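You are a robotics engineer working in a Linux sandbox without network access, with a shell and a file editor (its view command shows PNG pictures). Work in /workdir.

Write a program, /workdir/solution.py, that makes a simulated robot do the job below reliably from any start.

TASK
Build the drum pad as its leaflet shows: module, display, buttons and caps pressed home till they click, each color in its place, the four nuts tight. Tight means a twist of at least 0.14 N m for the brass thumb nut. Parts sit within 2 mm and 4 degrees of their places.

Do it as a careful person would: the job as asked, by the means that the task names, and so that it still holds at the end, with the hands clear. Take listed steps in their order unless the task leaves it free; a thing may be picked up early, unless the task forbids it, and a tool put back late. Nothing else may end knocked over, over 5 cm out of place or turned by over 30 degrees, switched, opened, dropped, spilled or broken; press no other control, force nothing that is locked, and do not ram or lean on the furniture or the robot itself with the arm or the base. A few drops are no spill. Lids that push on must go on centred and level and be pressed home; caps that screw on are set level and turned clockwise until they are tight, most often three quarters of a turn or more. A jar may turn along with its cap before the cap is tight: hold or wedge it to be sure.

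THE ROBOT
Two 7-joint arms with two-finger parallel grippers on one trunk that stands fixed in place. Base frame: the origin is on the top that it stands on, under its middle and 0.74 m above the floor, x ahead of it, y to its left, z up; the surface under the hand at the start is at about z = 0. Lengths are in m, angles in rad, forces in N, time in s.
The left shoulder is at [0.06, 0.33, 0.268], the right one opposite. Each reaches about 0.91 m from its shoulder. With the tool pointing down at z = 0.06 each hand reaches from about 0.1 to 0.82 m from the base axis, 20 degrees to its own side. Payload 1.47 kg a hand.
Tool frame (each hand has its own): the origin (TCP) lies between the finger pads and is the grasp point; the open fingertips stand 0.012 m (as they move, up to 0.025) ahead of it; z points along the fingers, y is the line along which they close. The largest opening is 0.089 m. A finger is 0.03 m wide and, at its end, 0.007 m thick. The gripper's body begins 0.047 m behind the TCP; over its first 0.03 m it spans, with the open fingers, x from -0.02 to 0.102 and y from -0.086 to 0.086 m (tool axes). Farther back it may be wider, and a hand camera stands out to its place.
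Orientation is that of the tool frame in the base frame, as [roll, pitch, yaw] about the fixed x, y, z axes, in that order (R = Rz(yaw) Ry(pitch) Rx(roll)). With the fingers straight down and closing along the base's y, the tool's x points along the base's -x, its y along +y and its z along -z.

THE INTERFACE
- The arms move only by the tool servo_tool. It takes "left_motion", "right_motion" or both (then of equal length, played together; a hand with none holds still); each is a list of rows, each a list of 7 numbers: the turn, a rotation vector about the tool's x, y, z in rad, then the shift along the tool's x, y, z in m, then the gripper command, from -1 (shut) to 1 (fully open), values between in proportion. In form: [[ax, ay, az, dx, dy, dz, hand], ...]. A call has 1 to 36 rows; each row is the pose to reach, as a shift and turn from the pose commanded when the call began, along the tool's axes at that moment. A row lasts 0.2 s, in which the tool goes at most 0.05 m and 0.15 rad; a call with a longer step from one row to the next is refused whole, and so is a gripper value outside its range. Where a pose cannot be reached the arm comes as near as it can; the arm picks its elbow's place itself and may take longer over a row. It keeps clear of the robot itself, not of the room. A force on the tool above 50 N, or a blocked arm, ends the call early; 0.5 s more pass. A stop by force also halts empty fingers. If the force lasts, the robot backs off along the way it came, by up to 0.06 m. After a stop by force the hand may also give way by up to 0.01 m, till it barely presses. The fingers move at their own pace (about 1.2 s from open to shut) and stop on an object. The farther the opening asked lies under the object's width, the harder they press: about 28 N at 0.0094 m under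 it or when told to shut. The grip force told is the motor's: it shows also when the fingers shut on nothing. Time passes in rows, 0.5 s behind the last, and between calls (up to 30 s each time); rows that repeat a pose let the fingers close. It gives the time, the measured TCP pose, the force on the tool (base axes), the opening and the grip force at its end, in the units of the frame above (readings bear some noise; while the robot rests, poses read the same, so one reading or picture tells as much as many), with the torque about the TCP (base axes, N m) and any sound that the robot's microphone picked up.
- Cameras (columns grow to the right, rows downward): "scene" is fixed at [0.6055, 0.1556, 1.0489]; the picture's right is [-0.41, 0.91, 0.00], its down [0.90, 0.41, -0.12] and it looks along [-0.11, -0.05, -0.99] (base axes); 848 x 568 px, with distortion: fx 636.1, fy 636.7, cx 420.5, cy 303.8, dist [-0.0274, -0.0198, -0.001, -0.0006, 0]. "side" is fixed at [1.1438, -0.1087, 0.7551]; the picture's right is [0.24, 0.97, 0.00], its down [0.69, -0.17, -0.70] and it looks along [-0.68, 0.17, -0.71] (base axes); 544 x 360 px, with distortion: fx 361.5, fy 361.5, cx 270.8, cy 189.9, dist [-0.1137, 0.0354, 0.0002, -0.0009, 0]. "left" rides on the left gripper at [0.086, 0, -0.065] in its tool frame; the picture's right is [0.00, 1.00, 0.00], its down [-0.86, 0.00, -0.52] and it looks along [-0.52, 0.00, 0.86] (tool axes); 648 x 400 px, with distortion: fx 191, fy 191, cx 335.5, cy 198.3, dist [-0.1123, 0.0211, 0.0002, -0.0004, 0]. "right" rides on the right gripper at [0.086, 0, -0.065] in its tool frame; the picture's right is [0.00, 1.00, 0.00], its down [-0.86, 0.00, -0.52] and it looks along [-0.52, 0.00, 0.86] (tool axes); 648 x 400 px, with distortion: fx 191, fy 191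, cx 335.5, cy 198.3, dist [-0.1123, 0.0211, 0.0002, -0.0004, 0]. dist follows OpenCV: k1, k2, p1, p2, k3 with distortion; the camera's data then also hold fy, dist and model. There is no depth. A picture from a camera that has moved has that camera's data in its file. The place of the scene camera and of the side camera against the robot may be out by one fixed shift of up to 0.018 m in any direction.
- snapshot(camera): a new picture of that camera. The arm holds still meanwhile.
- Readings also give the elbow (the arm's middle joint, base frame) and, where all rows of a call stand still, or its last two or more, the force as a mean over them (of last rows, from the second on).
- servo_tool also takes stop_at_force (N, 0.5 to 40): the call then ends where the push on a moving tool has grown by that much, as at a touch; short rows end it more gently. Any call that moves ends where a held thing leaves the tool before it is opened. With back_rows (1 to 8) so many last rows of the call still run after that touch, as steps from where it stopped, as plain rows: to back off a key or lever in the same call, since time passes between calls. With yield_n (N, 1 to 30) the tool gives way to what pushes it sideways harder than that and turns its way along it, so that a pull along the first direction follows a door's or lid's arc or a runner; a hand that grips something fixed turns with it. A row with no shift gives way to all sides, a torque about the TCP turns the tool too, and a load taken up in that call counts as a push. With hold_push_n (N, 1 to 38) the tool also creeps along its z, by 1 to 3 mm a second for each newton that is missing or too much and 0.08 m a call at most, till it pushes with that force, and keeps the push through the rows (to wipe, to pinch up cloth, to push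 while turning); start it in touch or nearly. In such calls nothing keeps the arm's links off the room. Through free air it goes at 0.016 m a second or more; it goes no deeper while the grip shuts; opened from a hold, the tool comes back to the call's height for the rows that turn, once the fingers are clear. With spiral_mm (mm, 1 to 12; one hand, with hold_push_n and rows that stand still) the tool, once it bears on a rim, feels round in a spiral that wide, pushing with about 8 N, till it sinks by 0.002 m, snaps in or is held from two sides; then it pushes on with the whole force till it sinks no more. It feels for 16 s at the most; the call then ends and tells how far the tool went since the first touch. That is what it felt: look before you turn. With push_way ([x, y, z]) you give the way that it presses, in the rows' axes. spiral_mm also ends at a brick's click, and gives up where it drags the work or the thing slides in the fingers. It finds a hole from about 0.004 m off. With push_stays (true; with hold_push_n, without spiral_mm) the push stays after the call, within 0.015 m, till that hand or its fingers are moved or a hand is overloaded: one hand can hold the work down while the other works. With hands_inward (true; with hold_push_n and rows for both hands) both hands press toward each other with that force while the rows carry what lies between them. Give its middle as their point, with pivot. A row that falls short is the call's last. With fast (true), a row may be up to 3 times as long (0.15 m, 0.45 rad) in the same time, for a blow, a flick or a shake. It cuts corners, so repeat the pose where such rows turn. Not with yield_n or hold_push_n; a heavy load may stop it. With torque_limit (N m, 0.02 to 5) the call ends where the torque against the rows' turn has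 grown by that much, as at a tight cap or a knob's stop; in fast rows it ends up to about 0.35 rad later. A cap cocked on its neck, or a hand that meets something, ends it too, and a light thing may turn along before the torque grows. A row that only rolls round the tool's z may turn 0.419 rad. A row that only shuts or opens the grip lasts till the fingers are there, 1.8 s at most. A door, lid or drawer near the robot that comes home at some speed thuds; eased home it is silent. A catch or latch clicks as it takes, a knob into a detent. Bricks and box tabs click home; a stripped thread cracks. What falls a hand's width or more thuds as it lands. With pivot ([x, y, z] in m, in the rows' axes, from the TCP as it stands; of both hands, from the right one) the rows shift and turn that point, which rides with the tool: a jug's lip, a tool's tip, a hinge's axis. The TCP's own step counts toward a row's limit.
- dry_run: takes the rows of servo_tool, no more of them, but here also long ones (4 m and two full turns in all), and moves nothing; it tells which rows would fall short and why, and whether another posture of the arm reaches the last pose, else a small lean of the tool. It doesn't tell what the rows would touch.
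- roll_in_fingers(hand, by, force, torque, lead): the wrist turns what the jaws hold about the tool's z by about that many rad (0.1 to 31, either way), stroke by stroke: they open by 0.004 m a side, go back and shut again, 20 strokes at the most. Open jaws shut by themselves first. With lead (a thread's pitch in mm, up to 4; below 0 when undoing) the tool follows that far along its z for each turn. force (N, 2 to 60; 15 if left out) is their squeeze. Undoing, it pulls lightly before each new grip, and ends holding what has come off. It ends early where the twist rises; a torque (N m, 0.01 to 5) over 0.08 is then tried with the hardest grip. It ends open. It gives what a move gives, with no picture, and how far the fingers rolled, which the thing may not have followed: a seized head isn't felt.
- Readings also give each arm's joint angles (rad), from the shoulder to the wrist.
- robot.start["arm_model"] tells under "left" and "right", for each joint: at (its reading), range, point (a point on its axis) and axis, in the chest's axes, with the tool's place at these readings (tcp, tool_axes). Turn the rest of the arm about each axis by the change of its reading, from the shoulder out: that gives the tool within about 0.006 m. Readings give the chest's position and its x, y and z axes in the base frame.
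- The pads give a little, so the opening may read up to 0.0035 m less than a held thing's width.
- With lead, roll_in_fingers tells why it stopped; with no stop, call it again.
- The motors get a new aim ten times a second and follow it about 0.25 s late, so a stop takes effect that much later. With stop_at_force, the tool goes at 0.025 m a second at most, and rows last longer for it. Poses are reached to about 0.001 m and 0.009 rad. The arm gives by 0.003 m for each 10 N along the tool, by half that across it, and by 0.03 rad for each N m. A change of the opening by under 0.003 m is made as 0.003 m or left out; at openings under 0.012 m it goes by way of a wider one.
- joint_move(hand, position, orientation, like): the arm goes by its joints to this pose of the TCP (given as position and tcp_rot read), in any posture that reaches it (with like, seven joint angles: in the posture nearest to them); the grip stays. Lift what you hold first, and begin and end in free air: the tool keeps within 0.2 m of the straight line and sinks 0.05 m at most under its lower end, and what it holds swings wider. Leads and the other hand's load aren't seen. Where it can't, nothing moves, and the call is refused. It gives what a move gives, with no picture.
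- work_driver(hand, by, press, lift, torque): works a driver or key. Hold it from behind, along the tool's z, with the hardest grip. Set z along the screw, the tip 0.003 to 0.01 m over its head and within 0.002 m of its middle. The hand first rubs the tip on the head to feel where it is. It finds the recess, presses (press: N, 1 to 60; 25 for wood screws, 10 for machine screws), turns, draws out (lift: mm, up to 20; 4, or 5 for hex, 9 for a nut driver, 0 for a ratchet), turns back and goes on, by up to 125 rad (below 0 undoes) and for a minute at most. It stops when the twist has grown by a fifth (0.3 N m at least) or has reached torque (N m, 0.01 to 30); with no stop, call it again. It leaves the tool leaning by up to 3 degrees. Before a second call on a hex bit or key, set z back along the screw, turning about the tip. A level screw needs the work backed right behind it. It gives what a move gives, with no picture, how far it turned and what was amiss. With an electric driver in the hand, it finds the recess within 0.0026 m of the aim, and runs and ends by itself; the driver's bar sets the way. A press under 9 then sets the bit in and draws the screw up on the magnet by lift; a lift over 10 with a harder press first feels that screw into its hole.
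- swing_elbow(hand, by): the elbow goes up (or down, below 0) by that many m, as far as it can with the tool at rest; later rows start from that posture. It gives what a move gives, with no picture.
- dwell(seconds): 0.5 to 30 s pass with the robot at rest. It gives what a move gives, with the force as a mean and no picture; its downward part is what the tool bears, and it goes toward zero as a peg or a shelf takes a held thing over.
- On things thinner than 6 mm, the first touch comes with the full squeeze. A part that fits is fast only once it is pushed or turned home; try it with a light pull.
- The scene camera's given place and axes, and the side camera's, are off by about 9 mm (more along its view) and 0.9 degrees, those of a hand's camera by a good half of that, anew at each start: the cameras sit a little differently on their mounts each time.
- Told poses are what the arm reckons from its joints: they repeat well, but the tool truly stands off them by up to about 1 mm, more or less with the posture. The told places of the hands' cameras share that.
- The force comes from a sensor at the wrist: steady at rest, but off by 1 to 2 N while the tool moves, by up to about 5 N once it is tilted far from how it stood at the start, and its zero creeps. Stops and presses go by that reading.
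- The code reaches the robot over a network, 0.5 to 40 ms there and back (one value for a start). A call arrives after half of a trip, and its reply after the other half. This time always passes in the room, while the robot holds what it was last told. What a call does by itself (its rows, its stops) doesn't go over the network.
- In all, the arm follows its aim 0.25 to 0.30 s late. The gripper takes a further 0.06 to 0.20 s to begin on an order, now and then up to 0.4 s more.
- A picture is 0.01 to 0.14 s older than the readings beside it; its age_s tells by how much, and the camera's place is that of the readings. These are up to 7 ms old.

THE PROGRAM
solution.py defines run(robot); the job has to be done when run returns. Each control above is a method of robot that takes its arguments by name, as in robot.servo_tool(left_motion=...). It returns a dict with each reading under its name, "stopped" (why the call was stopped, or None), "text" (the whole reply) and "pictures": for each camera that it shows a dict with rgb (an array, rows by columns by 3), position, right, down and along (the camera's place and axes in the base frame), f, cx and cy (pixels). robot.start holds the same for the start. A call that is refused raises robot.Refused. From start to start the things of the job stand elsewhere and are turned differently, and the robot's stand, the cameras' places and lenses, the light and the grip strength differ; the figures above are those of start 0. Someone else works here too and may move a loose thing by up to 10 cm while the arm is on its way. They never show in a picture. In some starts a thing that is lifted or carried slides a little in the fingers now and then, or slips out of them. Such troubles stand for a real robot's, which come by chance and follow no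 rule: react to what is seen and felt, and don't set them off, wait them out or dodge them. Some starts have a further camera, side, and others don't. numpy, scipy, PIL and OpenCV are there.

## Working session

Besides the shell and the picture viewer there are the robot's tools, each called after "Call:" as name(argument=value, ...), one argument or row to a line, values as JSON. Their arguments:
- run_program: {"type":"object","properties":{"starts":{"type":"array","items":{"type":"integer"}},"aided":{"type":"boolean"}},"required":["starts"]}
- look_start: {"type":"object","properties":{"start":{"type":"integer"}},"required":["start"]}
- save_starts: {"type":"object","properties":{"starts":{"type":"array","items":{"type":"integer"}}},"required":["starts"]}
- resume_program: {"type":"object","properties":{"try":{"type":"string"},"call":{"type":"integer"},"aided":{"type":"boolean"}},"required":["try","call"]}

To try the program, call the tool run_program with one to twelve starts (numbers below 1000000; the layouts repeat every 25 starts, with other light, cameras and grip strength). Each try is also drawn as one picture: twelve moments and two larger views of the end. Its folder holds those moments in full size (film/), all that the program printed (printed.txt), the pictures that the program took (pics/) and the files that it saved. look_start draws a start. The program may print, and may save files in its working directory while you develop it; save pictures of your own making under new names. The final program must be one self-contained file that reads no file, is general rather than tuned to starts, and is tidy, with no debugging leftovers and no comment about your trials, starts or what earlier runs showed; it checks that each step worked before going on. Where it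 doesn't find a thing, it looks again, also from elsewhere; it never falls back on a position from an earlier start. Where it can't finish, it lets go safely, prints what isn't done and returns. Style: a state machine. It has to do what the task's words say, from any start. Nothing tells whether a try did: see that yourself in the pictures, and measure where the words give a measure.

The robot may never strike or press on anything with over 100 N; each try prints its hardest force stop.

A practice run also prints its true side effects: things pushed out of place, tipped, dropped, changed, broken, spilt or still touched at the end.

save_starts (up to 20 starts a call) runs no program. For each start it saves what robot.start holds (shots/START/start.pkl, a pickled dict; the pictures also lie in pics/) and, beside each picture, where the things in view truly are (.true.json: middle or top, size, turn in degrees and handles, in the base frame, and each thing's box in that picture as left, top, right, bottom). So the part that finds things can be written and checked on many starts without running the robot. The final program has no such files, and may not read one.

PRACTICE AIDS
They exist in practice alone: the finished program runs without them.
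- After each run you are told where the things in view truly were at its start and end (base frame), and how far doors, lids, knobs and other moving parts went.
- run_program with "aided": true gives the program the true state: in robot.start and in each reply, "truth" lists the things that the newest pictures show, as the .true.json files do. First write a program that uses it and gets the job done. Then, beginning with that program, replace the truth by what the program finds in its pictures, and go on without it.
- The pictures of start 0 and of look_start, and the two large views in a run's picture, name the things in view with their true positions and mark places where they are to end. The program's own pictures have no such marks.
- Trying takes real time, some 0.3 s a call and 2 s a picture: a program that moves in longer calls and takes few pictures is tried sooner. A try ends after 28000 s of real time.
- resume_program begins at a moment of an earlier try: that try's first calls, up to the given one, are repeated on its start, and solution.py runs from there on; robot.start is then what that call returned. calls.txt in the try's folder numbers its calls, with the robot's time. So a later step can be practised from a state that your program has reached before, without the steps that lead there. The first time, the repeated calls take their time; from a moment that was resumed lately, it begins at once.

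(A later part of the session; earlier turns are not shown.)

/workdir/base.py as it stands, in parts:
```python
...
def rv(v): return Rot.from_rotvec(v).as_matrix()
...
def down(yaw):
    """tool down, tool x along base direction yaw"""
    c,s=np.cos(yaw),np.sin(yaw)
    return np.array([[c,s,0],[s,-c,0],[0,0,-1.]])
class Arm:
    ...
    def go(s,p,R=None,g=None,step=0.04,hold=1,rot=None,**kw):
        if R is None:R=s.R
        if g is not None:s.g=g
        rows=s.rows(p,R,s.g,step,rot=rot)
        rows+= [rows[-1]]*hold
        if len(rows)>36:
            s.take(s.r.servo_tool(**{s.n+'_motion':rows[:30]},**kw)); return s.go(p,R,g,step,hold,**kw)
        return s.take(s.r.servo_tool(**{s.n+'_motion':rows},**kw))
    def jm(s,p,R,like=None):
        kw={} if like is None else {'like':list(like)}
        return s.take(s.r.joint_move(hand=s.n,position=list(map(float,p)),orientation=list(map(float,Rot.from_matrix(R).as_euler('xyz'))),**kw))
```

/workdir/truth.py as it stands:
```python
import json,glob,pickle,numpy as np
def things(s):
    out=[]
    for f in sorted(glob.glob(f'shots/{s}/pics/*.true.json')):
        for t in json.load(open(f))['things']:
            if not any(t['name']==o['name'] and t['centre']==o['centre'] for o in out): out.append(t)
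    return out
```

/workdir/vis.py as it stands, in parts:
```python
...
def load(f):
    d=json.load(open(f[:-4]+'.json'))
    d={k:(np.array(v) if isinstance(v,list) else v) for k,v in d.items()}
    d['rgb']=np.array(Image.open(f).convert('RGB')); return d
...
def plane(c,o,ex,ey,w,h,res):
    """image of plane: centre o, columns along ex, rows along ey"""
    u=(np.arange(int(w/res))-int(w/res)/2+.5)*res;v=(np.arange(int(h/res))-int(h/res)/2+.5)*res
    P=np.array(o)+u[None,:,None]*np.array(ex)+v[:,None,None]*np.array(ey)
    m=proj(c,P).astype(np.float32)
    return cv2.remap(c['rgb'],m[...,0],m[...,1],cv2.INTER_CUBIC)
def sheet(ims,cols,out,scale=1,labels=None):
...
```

View /workdir/v/a.png

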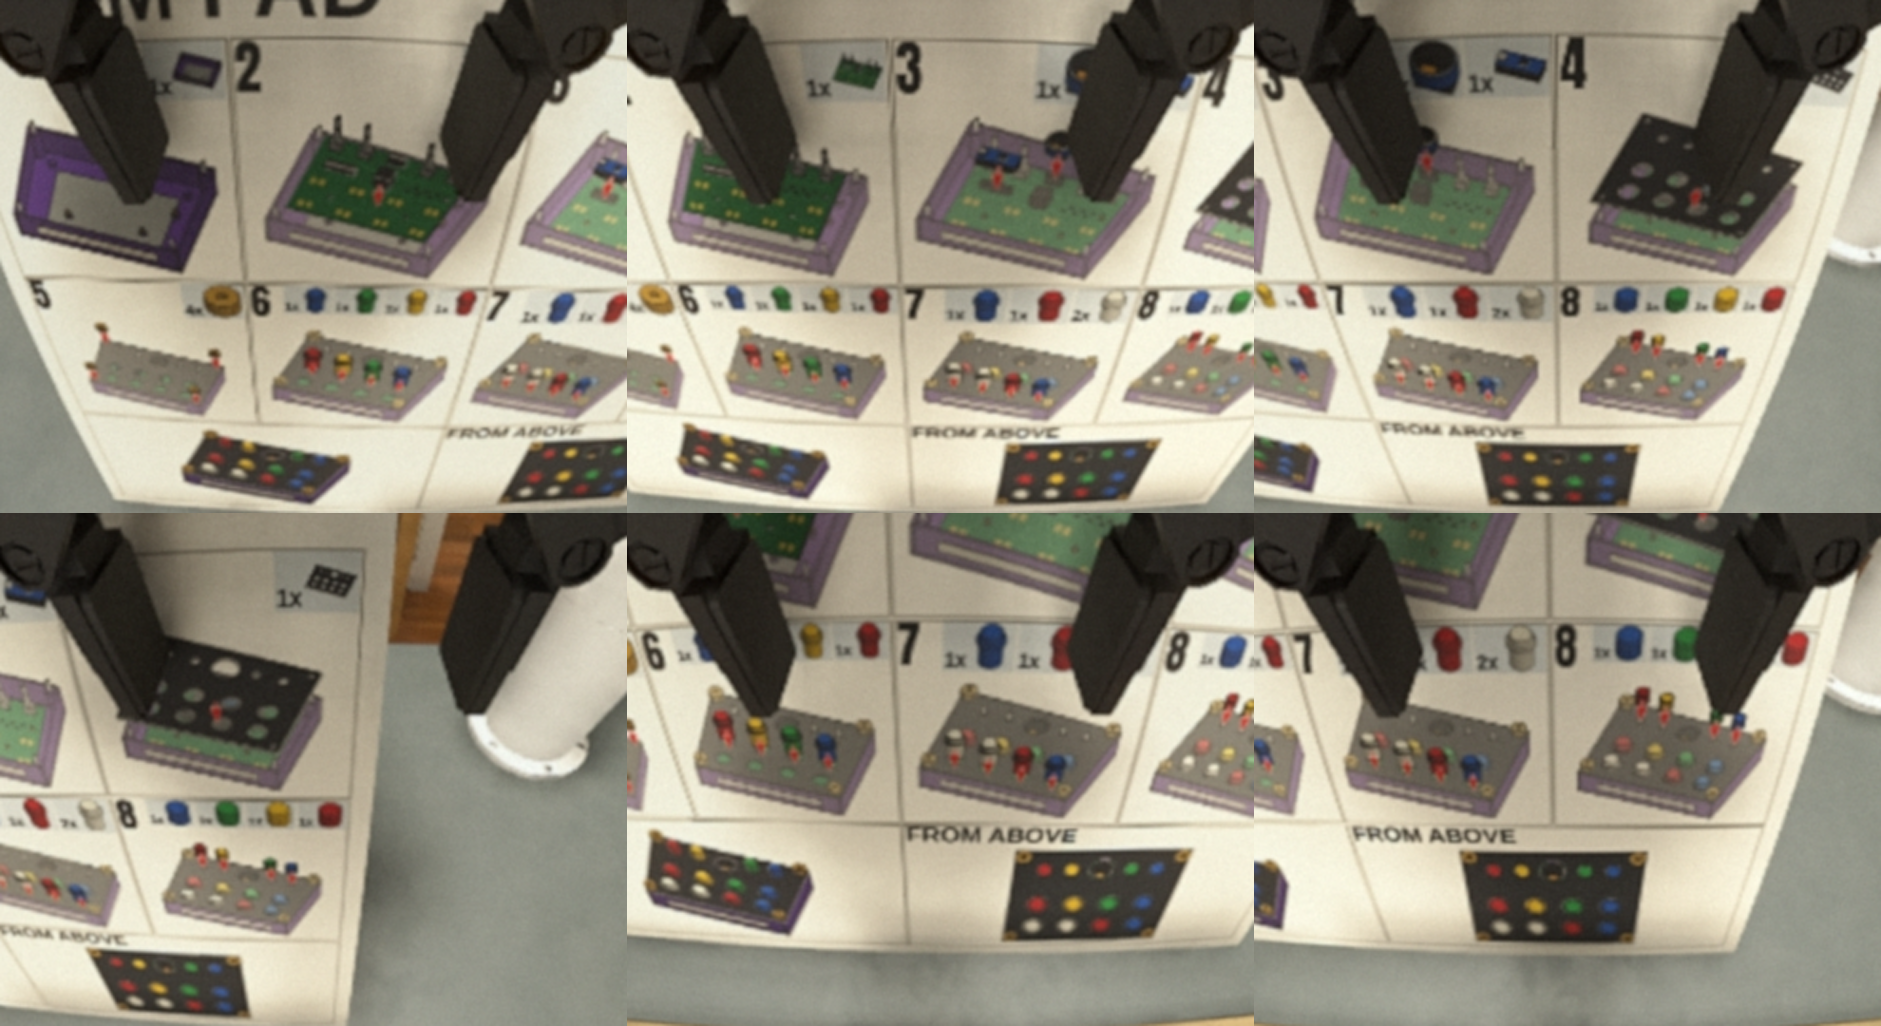

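```bash
cd /workdir; python3 -c "
from vis import *
fs=sorted(glob.glob('runs/005_start1/pics/*.png'))[4:]
ims=[load(f)['rgb'][:300] for f in fs]
sheet([ims[i] for i in (8,11,13,20,21,23)],2,'v/a.png',1.45)
ims=[load(f)['rgb'][60:260,220:450] for f in fs]
sheet([ims[i] for i in (14,15,16,17,18,24,25,26,27)],3,'v/b.png',2.6)
"
```

```text
(no output)
```

View /workdir/v/a.png

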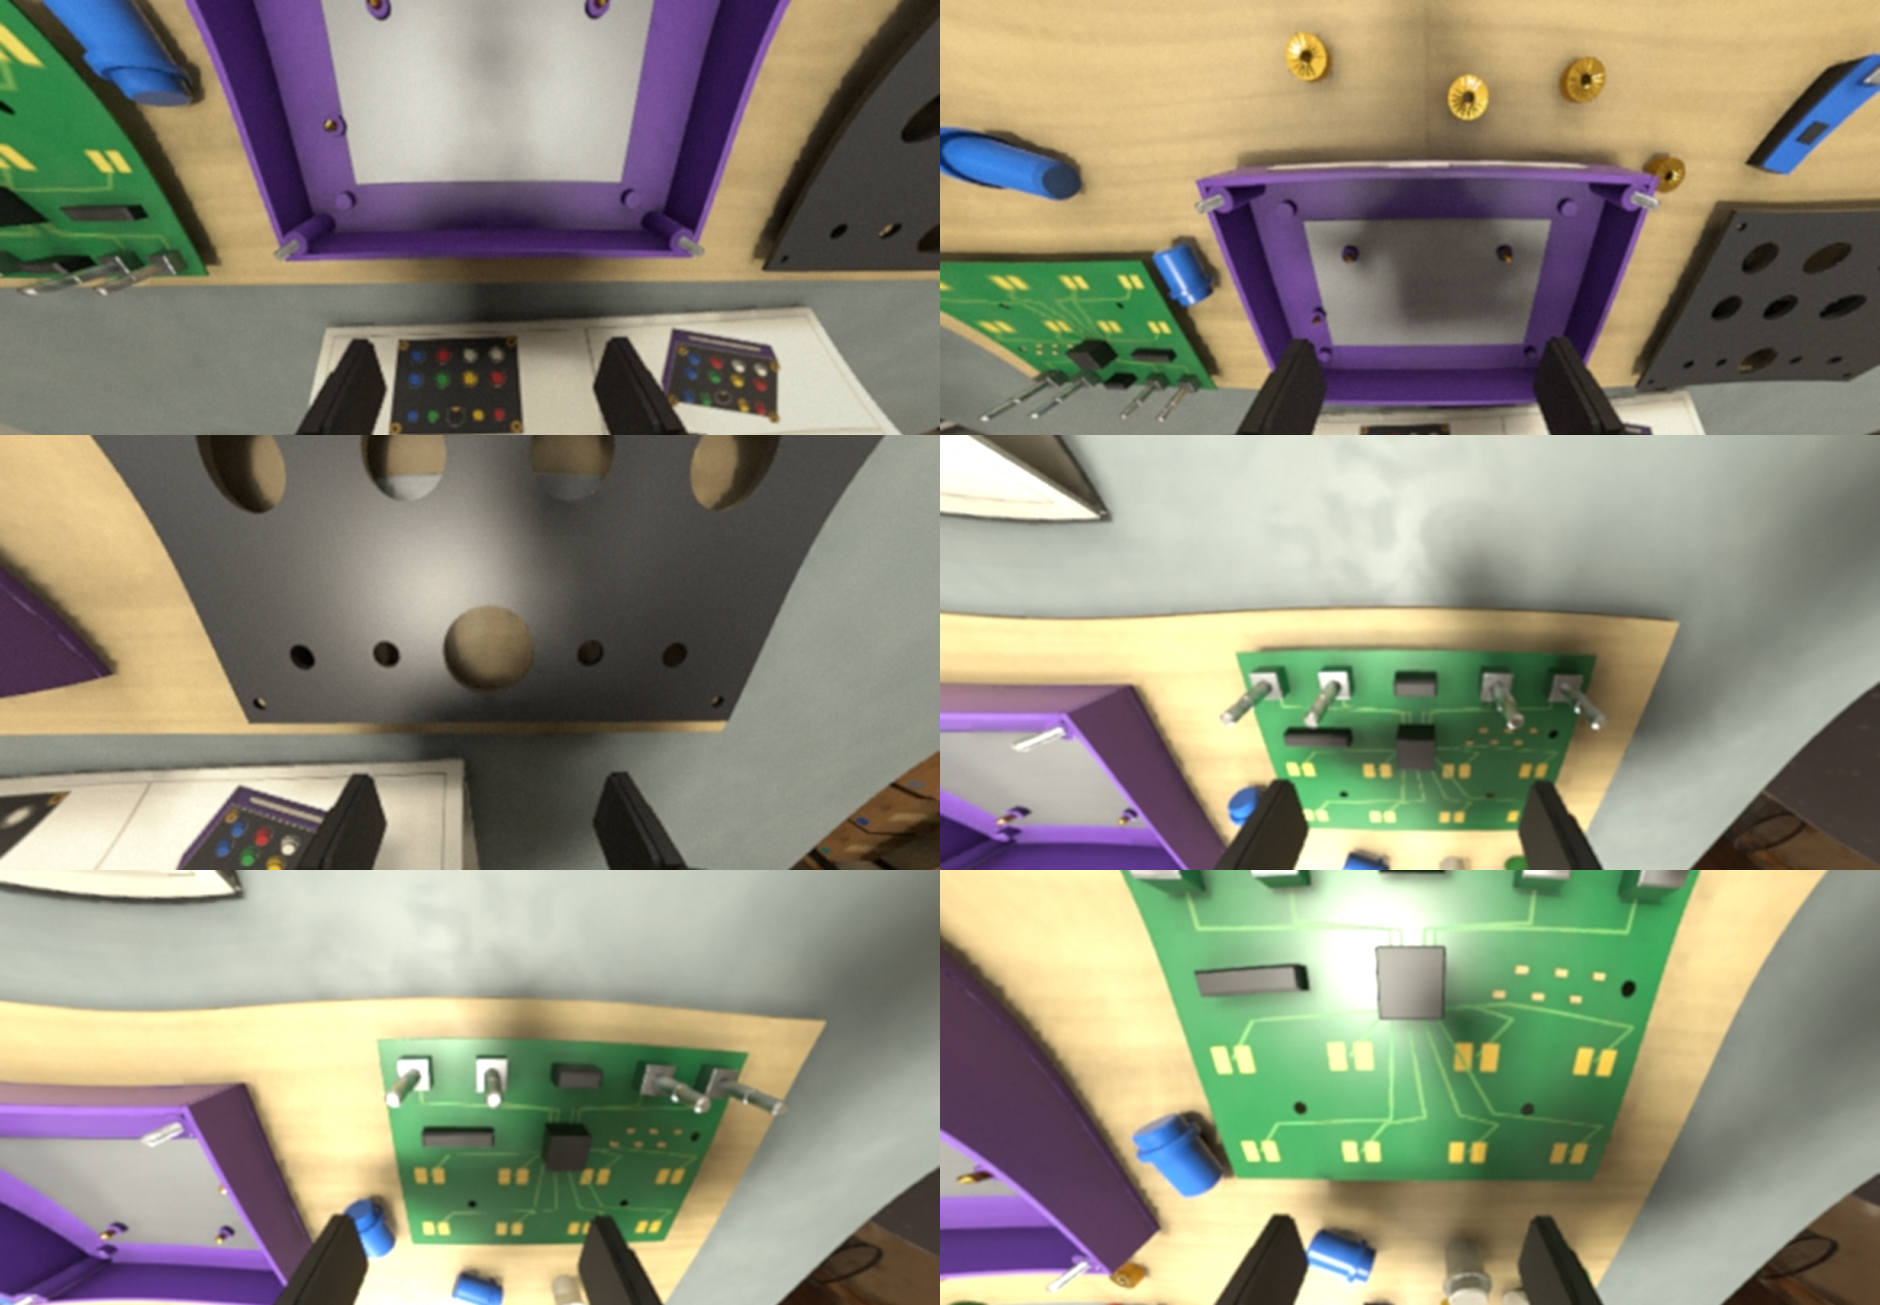

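View /workdir/v/b.png

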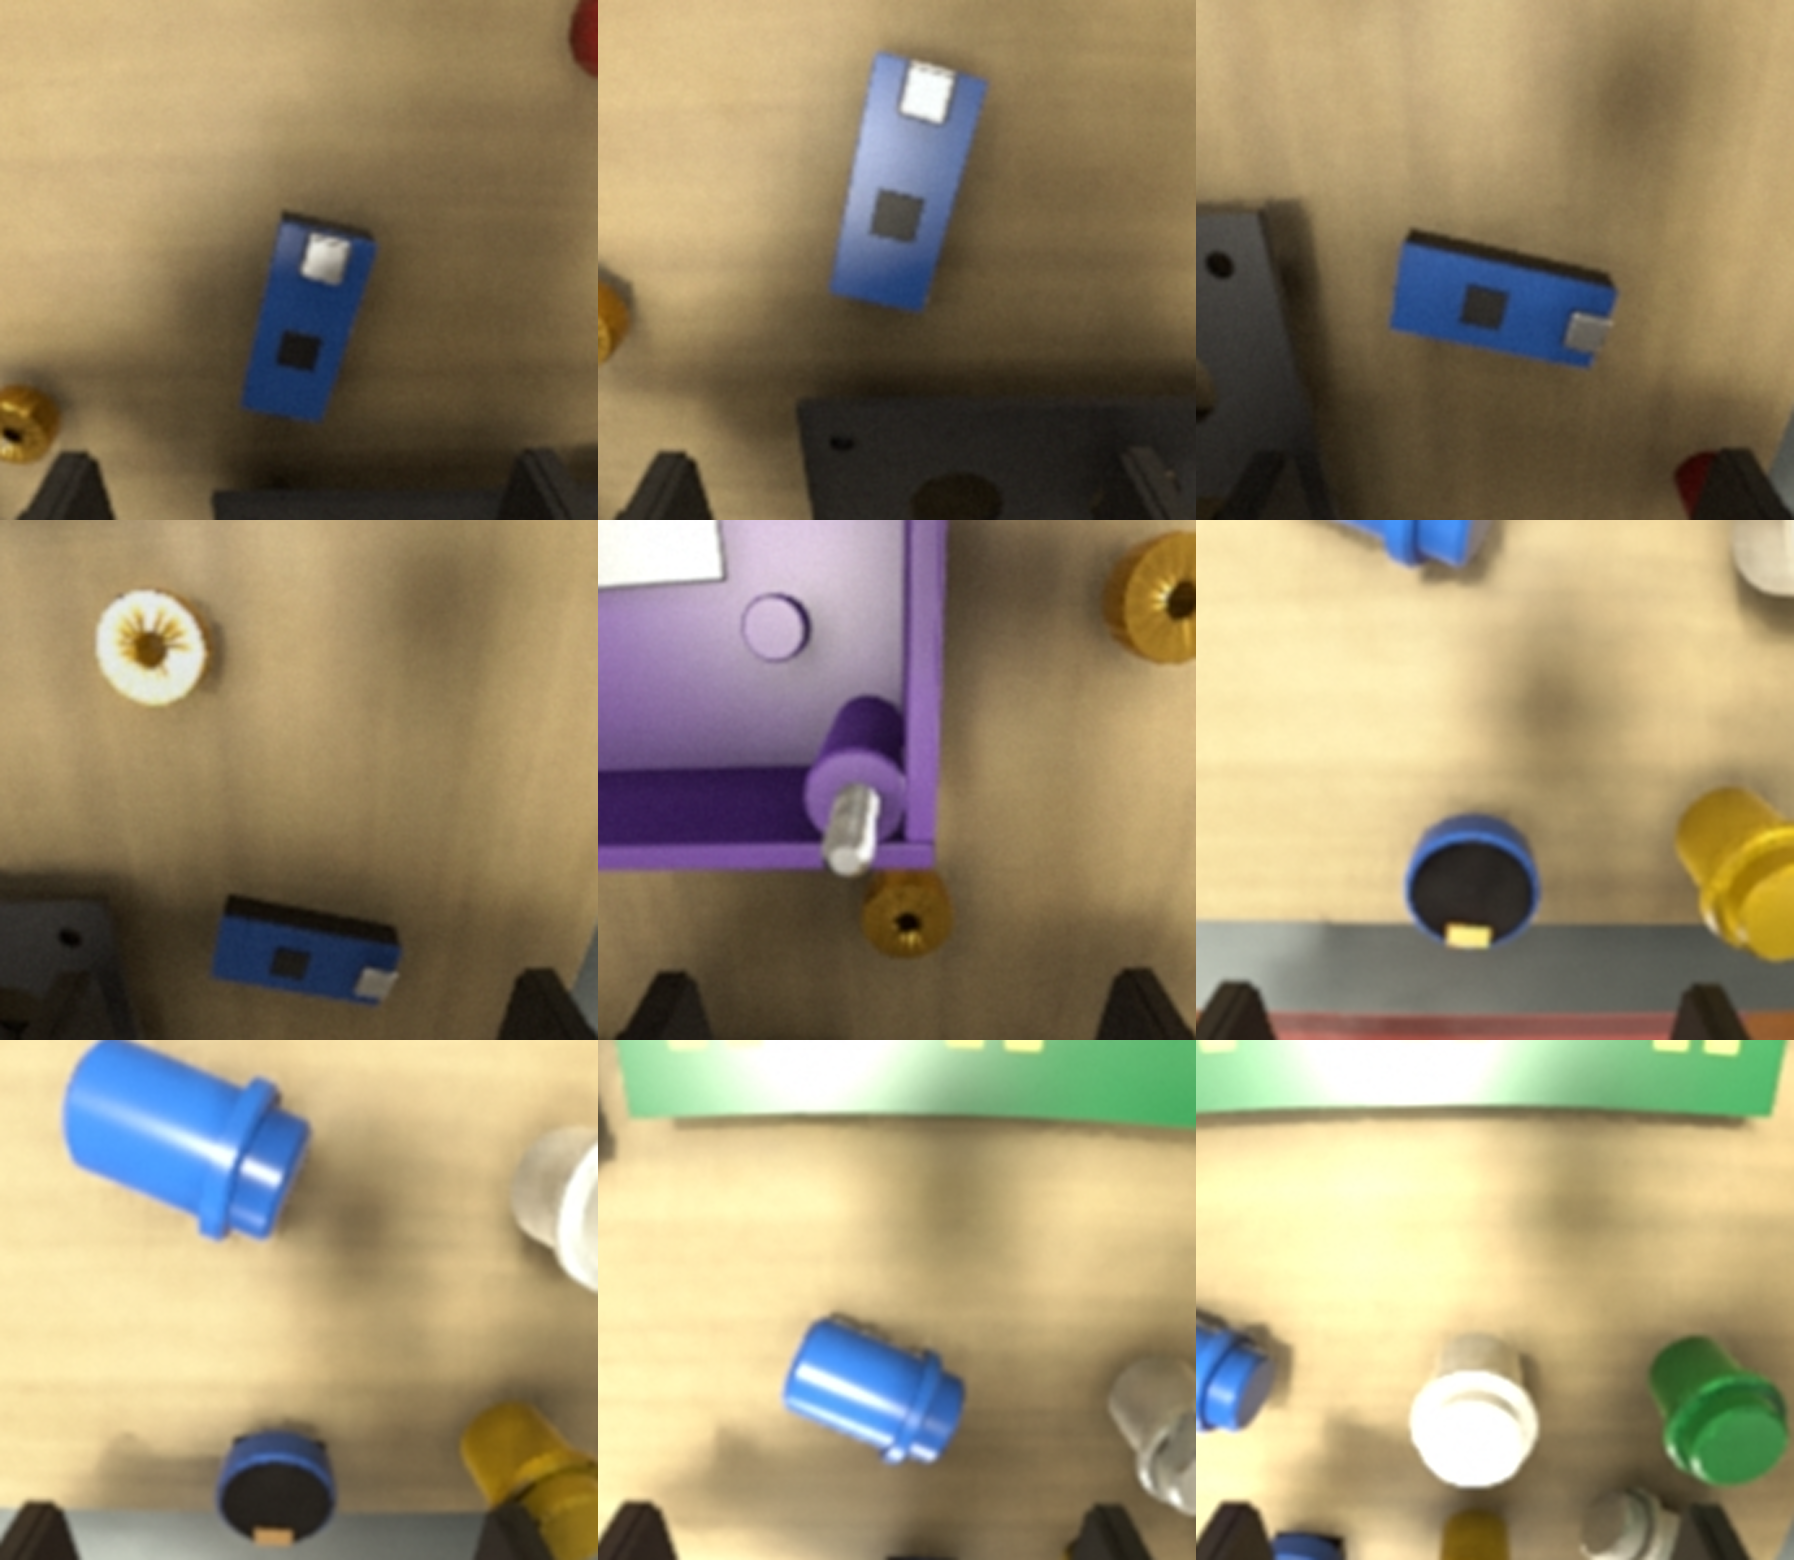

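```bash
cd /workdir
cat > e1.py <<'E'
def run(robot):
    L=Arm(robot,'left');R=Arm(robot,'right')
    def snap(A,tag):
        o=robot.snapshot(camera=A.n);LOG.append((tag,A.n,A.p,A.R,A.q,A.w,o['pictures'][A.n]))
    LOG=[]
    def view(A,c,yaw,h,tag,back=0.05,lean=0):
        Rm=down(yaw)@rv([0,lean,0])
        p=np.array(c)-back*np.array([np.cos(yaw),np.sin(yaw),0]);p[2]=h
        A.go(p,Rm,hold=2);snap(A,tag)
    L.go([0.40,0.45,0.30])
    R.jm([0.45,-0.2,0.25],down(np.pi*0.75))
    for c,tag in (([0.465,-0.31,0],'plate'),([0.46,-0.01,0],'case')):
        for yaw,h in ((2.6,0.12),(1.6,0.10),(0.8,0.15),(0,0.10),(-0.8,0.2),(-1.6,0.11)) if tag=='plate' else ((-1.6,0.11),(-0.8,0.2),(0,0.10),(0.8,0.15),(1.6,0.10),(2.6,0.12)):
            view(R,c,yaw,h,tag)
    R.go([0.46,-0.35,0.3])
    L.jm([0.45,0.3,0.25],down(np.pi*0.75))
    for c,tag in (([0.448,0.275,0],'board'),([0.46,-0.01,0],'case')):
        for yaw,h in ((2.6,0.12),(1.6,0.10),(0.8,0.15),(0,0.10),(-0.8,0.2),(-1.6,0.11)) if tag=='board' else ((-1.6,0.11),(-0.8,0.2),(0,0.10),(0.8,0.15),(1.6,0.10),(2.6,0.12)):
            view(L,c,yaw,h,tag)
    # fingers seen by the other hand
    L.go([0.5,0.2,0.25],down(np.pi/2))
    R.go([0.52,-0.05,0.15],down(np.pi/2))
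    L.go([0.5,0.15,0.25],down(np.pi/2)@rv([0,-0.5,0]))
    snap(L,'finger')
    R.go([0.52,-0.05,0.15],down(np.pi))
    for g in (1,0.5,0,-0.5,-1):
        R.go(R.p,g=g,hold=8);snap(L,'finger');snap(R,'self')
    pickle.dump(LOG,open('log.pkl','wb'))
E
cat base.py e1.py > solution.py
```

```text
(no output)
```

Call:
run_program(
  starts=[1],
)

```text
start 1: the program ran to its end; ended at 89 s after 72 calls; force stops 0; side effects: none; picture: runs/006_start1/film.png
truly, at the start (base frame, m): encoder board middle [0.448, 0.275, 0.045], turned 90.0 degrees; face plate middle [0.465, -0.31, 0.025], turned 90.0 degrees; controller module middle [0.592, -0.224, 0.016], turned 166.0 degrees; round display middle [0.653, 0.244, 0.019], turned 85.0 degrees; brass thumb nut middle [0.564, -0.149, 0.016], turned -66.0 degrees; brass thumb nut middle [0.597, -0.03, 0.016], turned -107.0 degrees; brass thumb nut middle [0.616, 0.046, 0.016], turned -165.0 degrees; brass thumb nut middle [0.607, -0.087, 0.016], turned -76.0 degrees; arcade button middle [0.685, 0.043, 0.018], turned 24.0 degrees; arcade button middle [0.645, 0.305, 0.028], turned 90.0 degrees; arcade button middle [0.58, 0.365, 0.028], turned 90.0 degrees; arcade button middle [0.573, 0.23, 0.022], turned -174.0 degrees; arcade button middle [0.635, 0.359, 0.023], turned 132.0 degrees; arcade button middle [0.58, 0.305, 0.028], turned 90.0 degrees; arcade button middle [0.69, -0.014, 0.017], turned 18.0 degrees; arcade button middle [0.502, 0.157, 0.023], turned 88.0 degrees
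truly, at the end (base frame, m): encoder board middle [0.448, 0.275, 0.045], turned 90.0 degrees; face plate middle [0.465, -0.31, 0.025], turned 90.0 degrees; controller module middle [0.592, -0.224, 0.016], turned 166.0 degrees; round display middle [0.653, 0.244, 0.019], turned 85.0 degrees; brass thumb nut middle [0.564, -0.149, 0.016], turned -66.0 degrees; brass thumb nut middle [0.597, -0.03, 0.016], turned -107.0 degrees; brass thumb nut middle [0.616, 0.046, 0.016], turned -165.0 degrees; brass thumb nut middle [0.607, -0.087, 0.016], turned -76.0 degrees; arcade button middle [0.685, 0.043, 0.018], turned 24.0 degrees; arcade button middle [0.645, 0.305, 0.028], turned 90.0 degrees; arcade button middle [0.58, 0.365, 0.028], turned 90.0 degrees; arcade button middle [0.573, 0.23, 0.022], turned -174.0 degrees; arcade button middle [0.635, 0.359, 0.023], turned 132.0 degrees; arcade button middle [0.58, 0.305, 0.028], turned 90.0 degrees; arcade button middle [0.69, -0.014, 0.017], turned 18.0 degrees; arcade button middle [0.502, 0.157, 0.023], turned 88.0 degrees
```

```bash
cd /workdir; ls runs/006_start1
```

```text
calls.txt
film
film.png
log.pkl
pics
printed.txt
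solution.py
```

```bash
cd /workdir; python3 -c "
from vis import *
import pickle
L=pickle.load(open('runs/006_start1/log.pkl','rb'))
for l in L: 
    c=l[-1];print(l[0],l[1],l[2],np.round(l[3].T@(c['position']-l[2]),4),np.round(l[3].T@c['along'],4),l[5],l[4][[0,6]])
f=[l for l in L if l[0] in('finger','self')]
sheet([f[0][-1]['rgb'][100:300,200:470],f[1][-1]['rgb'][100:300,200:470],f[9][-1]['rgb'][100:300,200:470],f[2][-1]['rgb'][200:400,200:470],f[6][-1]['rgb'][200:400,200:470],f[10][-1]['rgb'][200:400,200:470]],3,'v/a.png',2.3)
"
```

```text
plate right [ 0.5083 -0.3365  0.1199] [ 0.0864  0.0005 -0.0658] [-5.170e-01  4.000e-04  8.561e-01] 0.0887 [ 0.236 -2.634]
plate right [ 0.4667 -0.3594  0.1008] [ 0.087   0.0003 -0.0658] [-5.164e-01 -3.000e-04  8.564e-01] 0.0887 [ 0.222 -1.674]
plate right [ 0.4305 -0.3465  0.1489] [ 0.0871 -0.0006 -0.0661] [-5.169e-01  8.000e-04  8.560e-01] 0.0887 [ 0.171 -0.798]
plate right [ 0.4147 -0.31    0.1004] [ 0.0867 -0.0004 -0.066 ] [-5.165e-01  1.000e-04  8.563e-01] 0.0887 [0.129 0.066]
plate right [ 0.4297 -0.2735  0.2002] [ 0.086  -0.0009 -0.0658] [-0.5167  0.0018  0.8562] 0.0887 [0.072 0.93 ]
plate right [ 0.4663 -0.2605  0.1097] [ 0.0856 -0.0004 -0.066 ] [-0.5178  0.0009  0.8555] 0.0887 [0.009 1.772]
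case right [0.4616 0.04   0.1102] [ 0.0857 -0.0001 -0.0655] [-0.518   0.      0.8554] 0.0887 [0.429 2.464]
case right [0.4248 0.0254 0.1997] [ 0.0861 -0.0006 -0.0659] [-5.179e-01  3.000e-04  8.555e-01] 0.0887 [0.309 1.641]
case right [ 0.4102 -0.0101  0.1002] [ 0.0866 -0.0006 -0.066 ] [-0.5173  0.0019  0.8557] 0.0887 [0.225 0.86 ]
case right [ 0.4255 -0.0461  0.1506] [ 0.0873 -0.0003 -0.0657] [-0.5172  0.      0.8558] 0.0887 [ 0.084 -0.094]
case right [ 0.4612 -0.06    0.0992] [ 0.087   0.0002 -0.0657] [-0.5176  0.001   0.8556] 0.0887 [ 0.014 -0.85 ]
case right [ 0.5028 -0.0357  0.1204] [ 0.0868  0.0006 -0.066 ] [-5.179e-01  3.000e-04  8.555e-01] 0.0887 [-0.093 -1.756]
board left [0.4905 0.2499 0.1195] [ 0.0864 -0.0003 -0.0642] [-0.5177  0.0011  0.8554] 0.0887 [-1.07   2.971]
board left [0.45   0.225  0.1004] [ 0.086  -0.0002 -0.0641] [-5.173e-01  5.000e-04  8.559e-01] 0.0887 [-1.358  2.091]
board left [0.4133 0.2394 0.1494] [ 0.0861  0.0002 -0.0642] [-5.176e-01  3.000e-04  8.556e-01] 0.0887 [-1.684  1.566]
board left [0.3975 0.2742 0.0999] [ 0.0864  0.0002 -0.0643] [-0.5182  0.001   0.8553] 0.0887 [-1.656  0.848]
board left [0.4128 0.3119 0.1999] [ 0.0863  0.0002 -0.0644] [-5.166e-01  6.000e-04  8.563e-01] 0.0887 [-1.712 -0.009]
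board left [0.4498 0.3248 0.1101] [ 0.0867 -0.0001 -0.0645] [-5.17e-01  7.00e-04  8.56e-01] 0.0887 [-1.536 -0.757]
case left [0.4618 0.0394 0.1097] [ 0.0866  0.0002 -0.0644] [-5.171e-01  1.000e-04  8.559e-01] 0.0887 [-0.59  -0.265]
case left [0.4245 0.026  0.2   ] [ 0.0865  0.0003 -0.0646] [-5.168e-01  5.000e-04  8.562e-01] 0.0887 [-0.667  0.497]
case left [ 0.4107 -0.0092  0.1002] [ 0.0861  0.0005 -0.0643] [-5.169e-01 -2.000e-04  8.561e-01] 0.0887 [-0.405  1.353]
case left [ 0.4247 -0.0461  0.1499] [ 0.0862  0.0002 -0.0643] [-5.179e-01  1.000e-04  8.554e-01] 0.0887 [-0.237  2.032]
case left [ 0.461  -0.0605  0.0994] [ 0.0859 -0.0003 -0.0645] [-5.171e-01 -4.000e-04  8.559e-01] 0.0887 [0.005 2.765]
case left [ 0.5034 -0.0352  0.1207] [ 0.0864 -0.0003 -0.0644] [-5.180e-01  2.000e-04  8.554e-01] 0.0887 [1.194 3.058]
finger left [0.4997 0.1497 0.2502] [ 0.0863 -0.0001 -0.0644] [-5.173e-01 -3.000e-04  8.558e-01] 0.0887 [0.99  1.534]
finger left [0.4997 0.1497 0.2502] [ 0.0862 -0.0002 -0.0644] [-5.165e-01 -5.000e-04  8.562e-01] 0.0887 [0.99  1.534]
self right [ 0.5197 -0.0496  0.1506] [ 0.0857  0.0007 -0.0656] [-5.166e-01 -3.000e-04  8.563e-01] 0.0887 [-0.363 -2.224]
finger left [0.4997 0.1497 0.2502] [ 0.0862 -0.0002 -0.0644] [-5.165e-01 -4.000e-04  8.562e-01] 0.0887 [0.99  1.534]
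self right [ 0.5197 -0.0496  0.1506] [ 0.0857  0.0007 -0.0656] [-5.166e-01 -3.000e-04  8.563e-01] 0.0668 [-0.363 -2.224]
finger left [0.4997 0.1497 0.2502] [ 0.0862 -0.0002 -0.0644] [-5.165e-01 -5.000e-04  8.562e-01] 0.0887 [0.99  1.534]
self right [ 0.5197 -0.0496  0.1506] [ 0.0857  0.0007 -0.0656] [-5.166e-01 -3.000e-04  8.562e-01] 0.0449 [-0.363 -2.224]
finger left [0.4997 0.1497 0.2502] [ 0.0862 -0.0002 -0.0644] [-5.165e-01 -4.000e-04  8.562e-01] 0.0887 [0.99  1.534]
self right [ 0.5197 -0.0496  0.1506] [ 0.0857  0.0007 -0.0656] [-5.166e-01 -3.000e-04  8.562e-01] 0.0219 [-0.363 -2.224]
finger left [0.4997 0.1497 0.2502] [ 0.0862 -0.0002 -0.0644] [-5.165e-01 -5.000e-04  8.562e-01] 0.0887 [0.99  1.534]
self right [ 0.5197 -0.0496  0.1506] [ 0.0857  0.0007 -0.0656] [-5.166e-01 -3.000e-04  8.562e-01] 0.0 [-0.363 -2.224]
```

View /workdir/v/a.png

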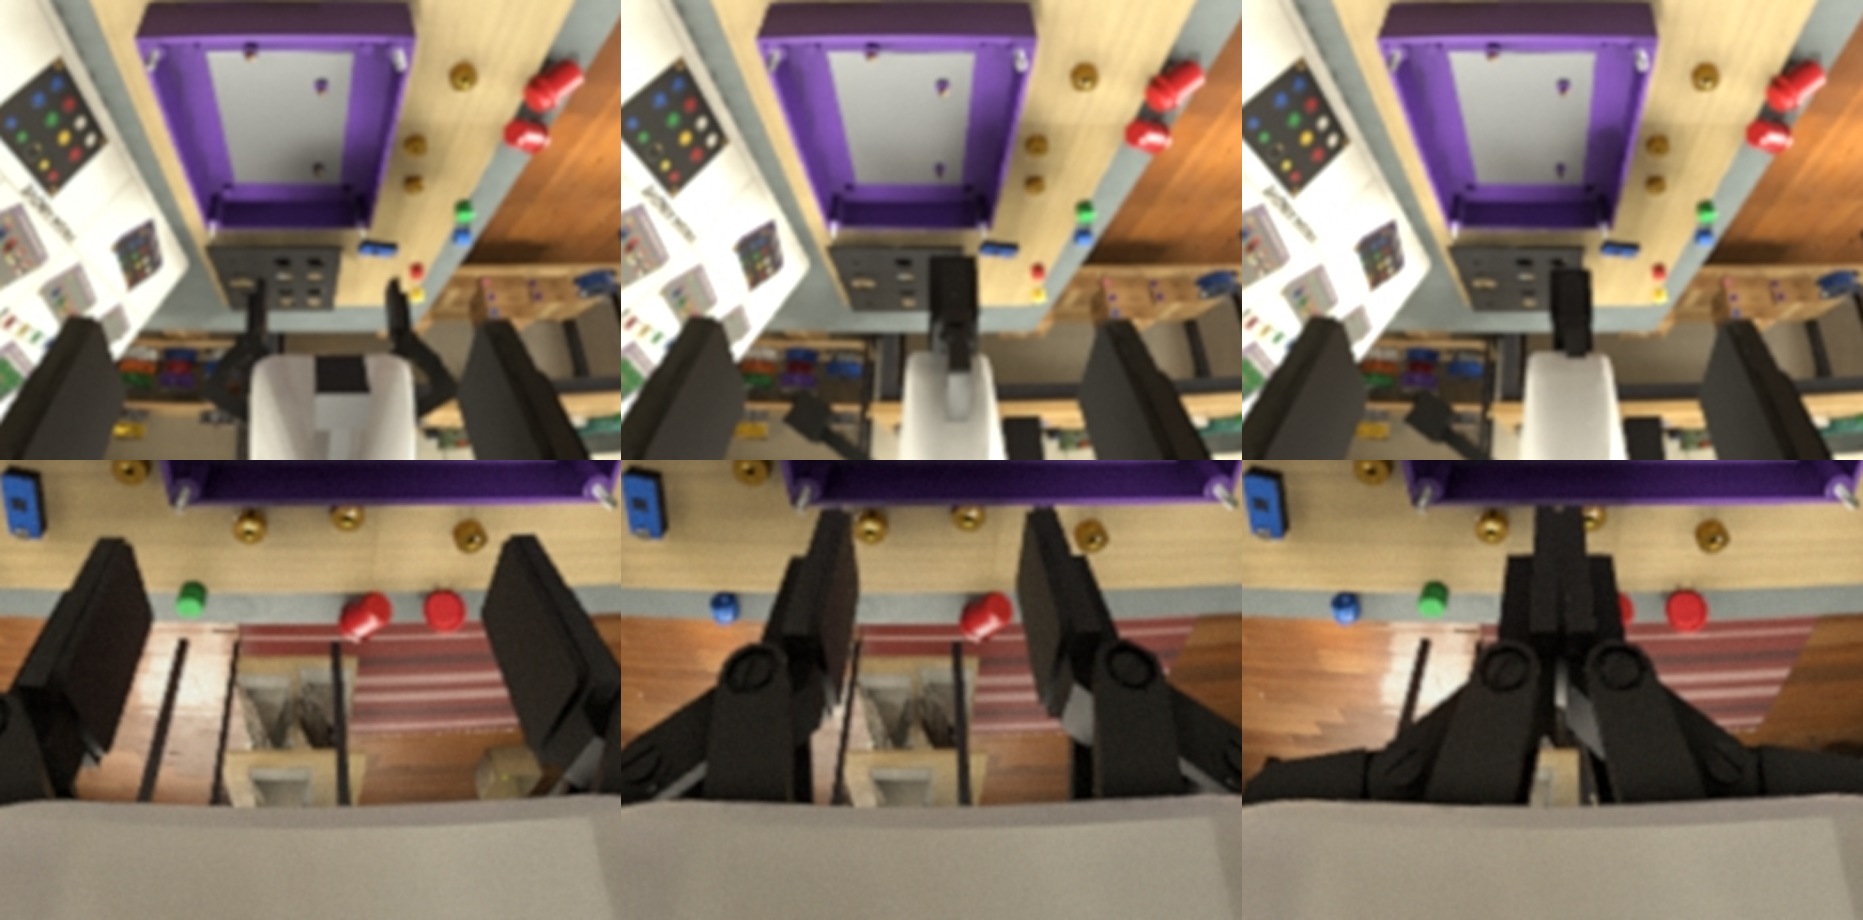

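```bash
cd /workdir; python3 -c "
from vis import *
import pickle
L=pickle.load(open('runs/006_start1/log.pkl','rb'))
def o(i,c,z): 
    im=plane(L[i][-1],[*c,z],[0,1,0],[1,0,0],0.24,0.19,0.0004)
    return im
sheet([o(3,(.465,-.31),.027),o(15,(.448,.275),.025),o(8,(.46,-.01),.013),o(8,(.46,-.01),.05),o(2,(.465,-.31),.027),o(14,(.448,.275),.025)],3,'v/a.png')
"
```

```text
(no output)
```

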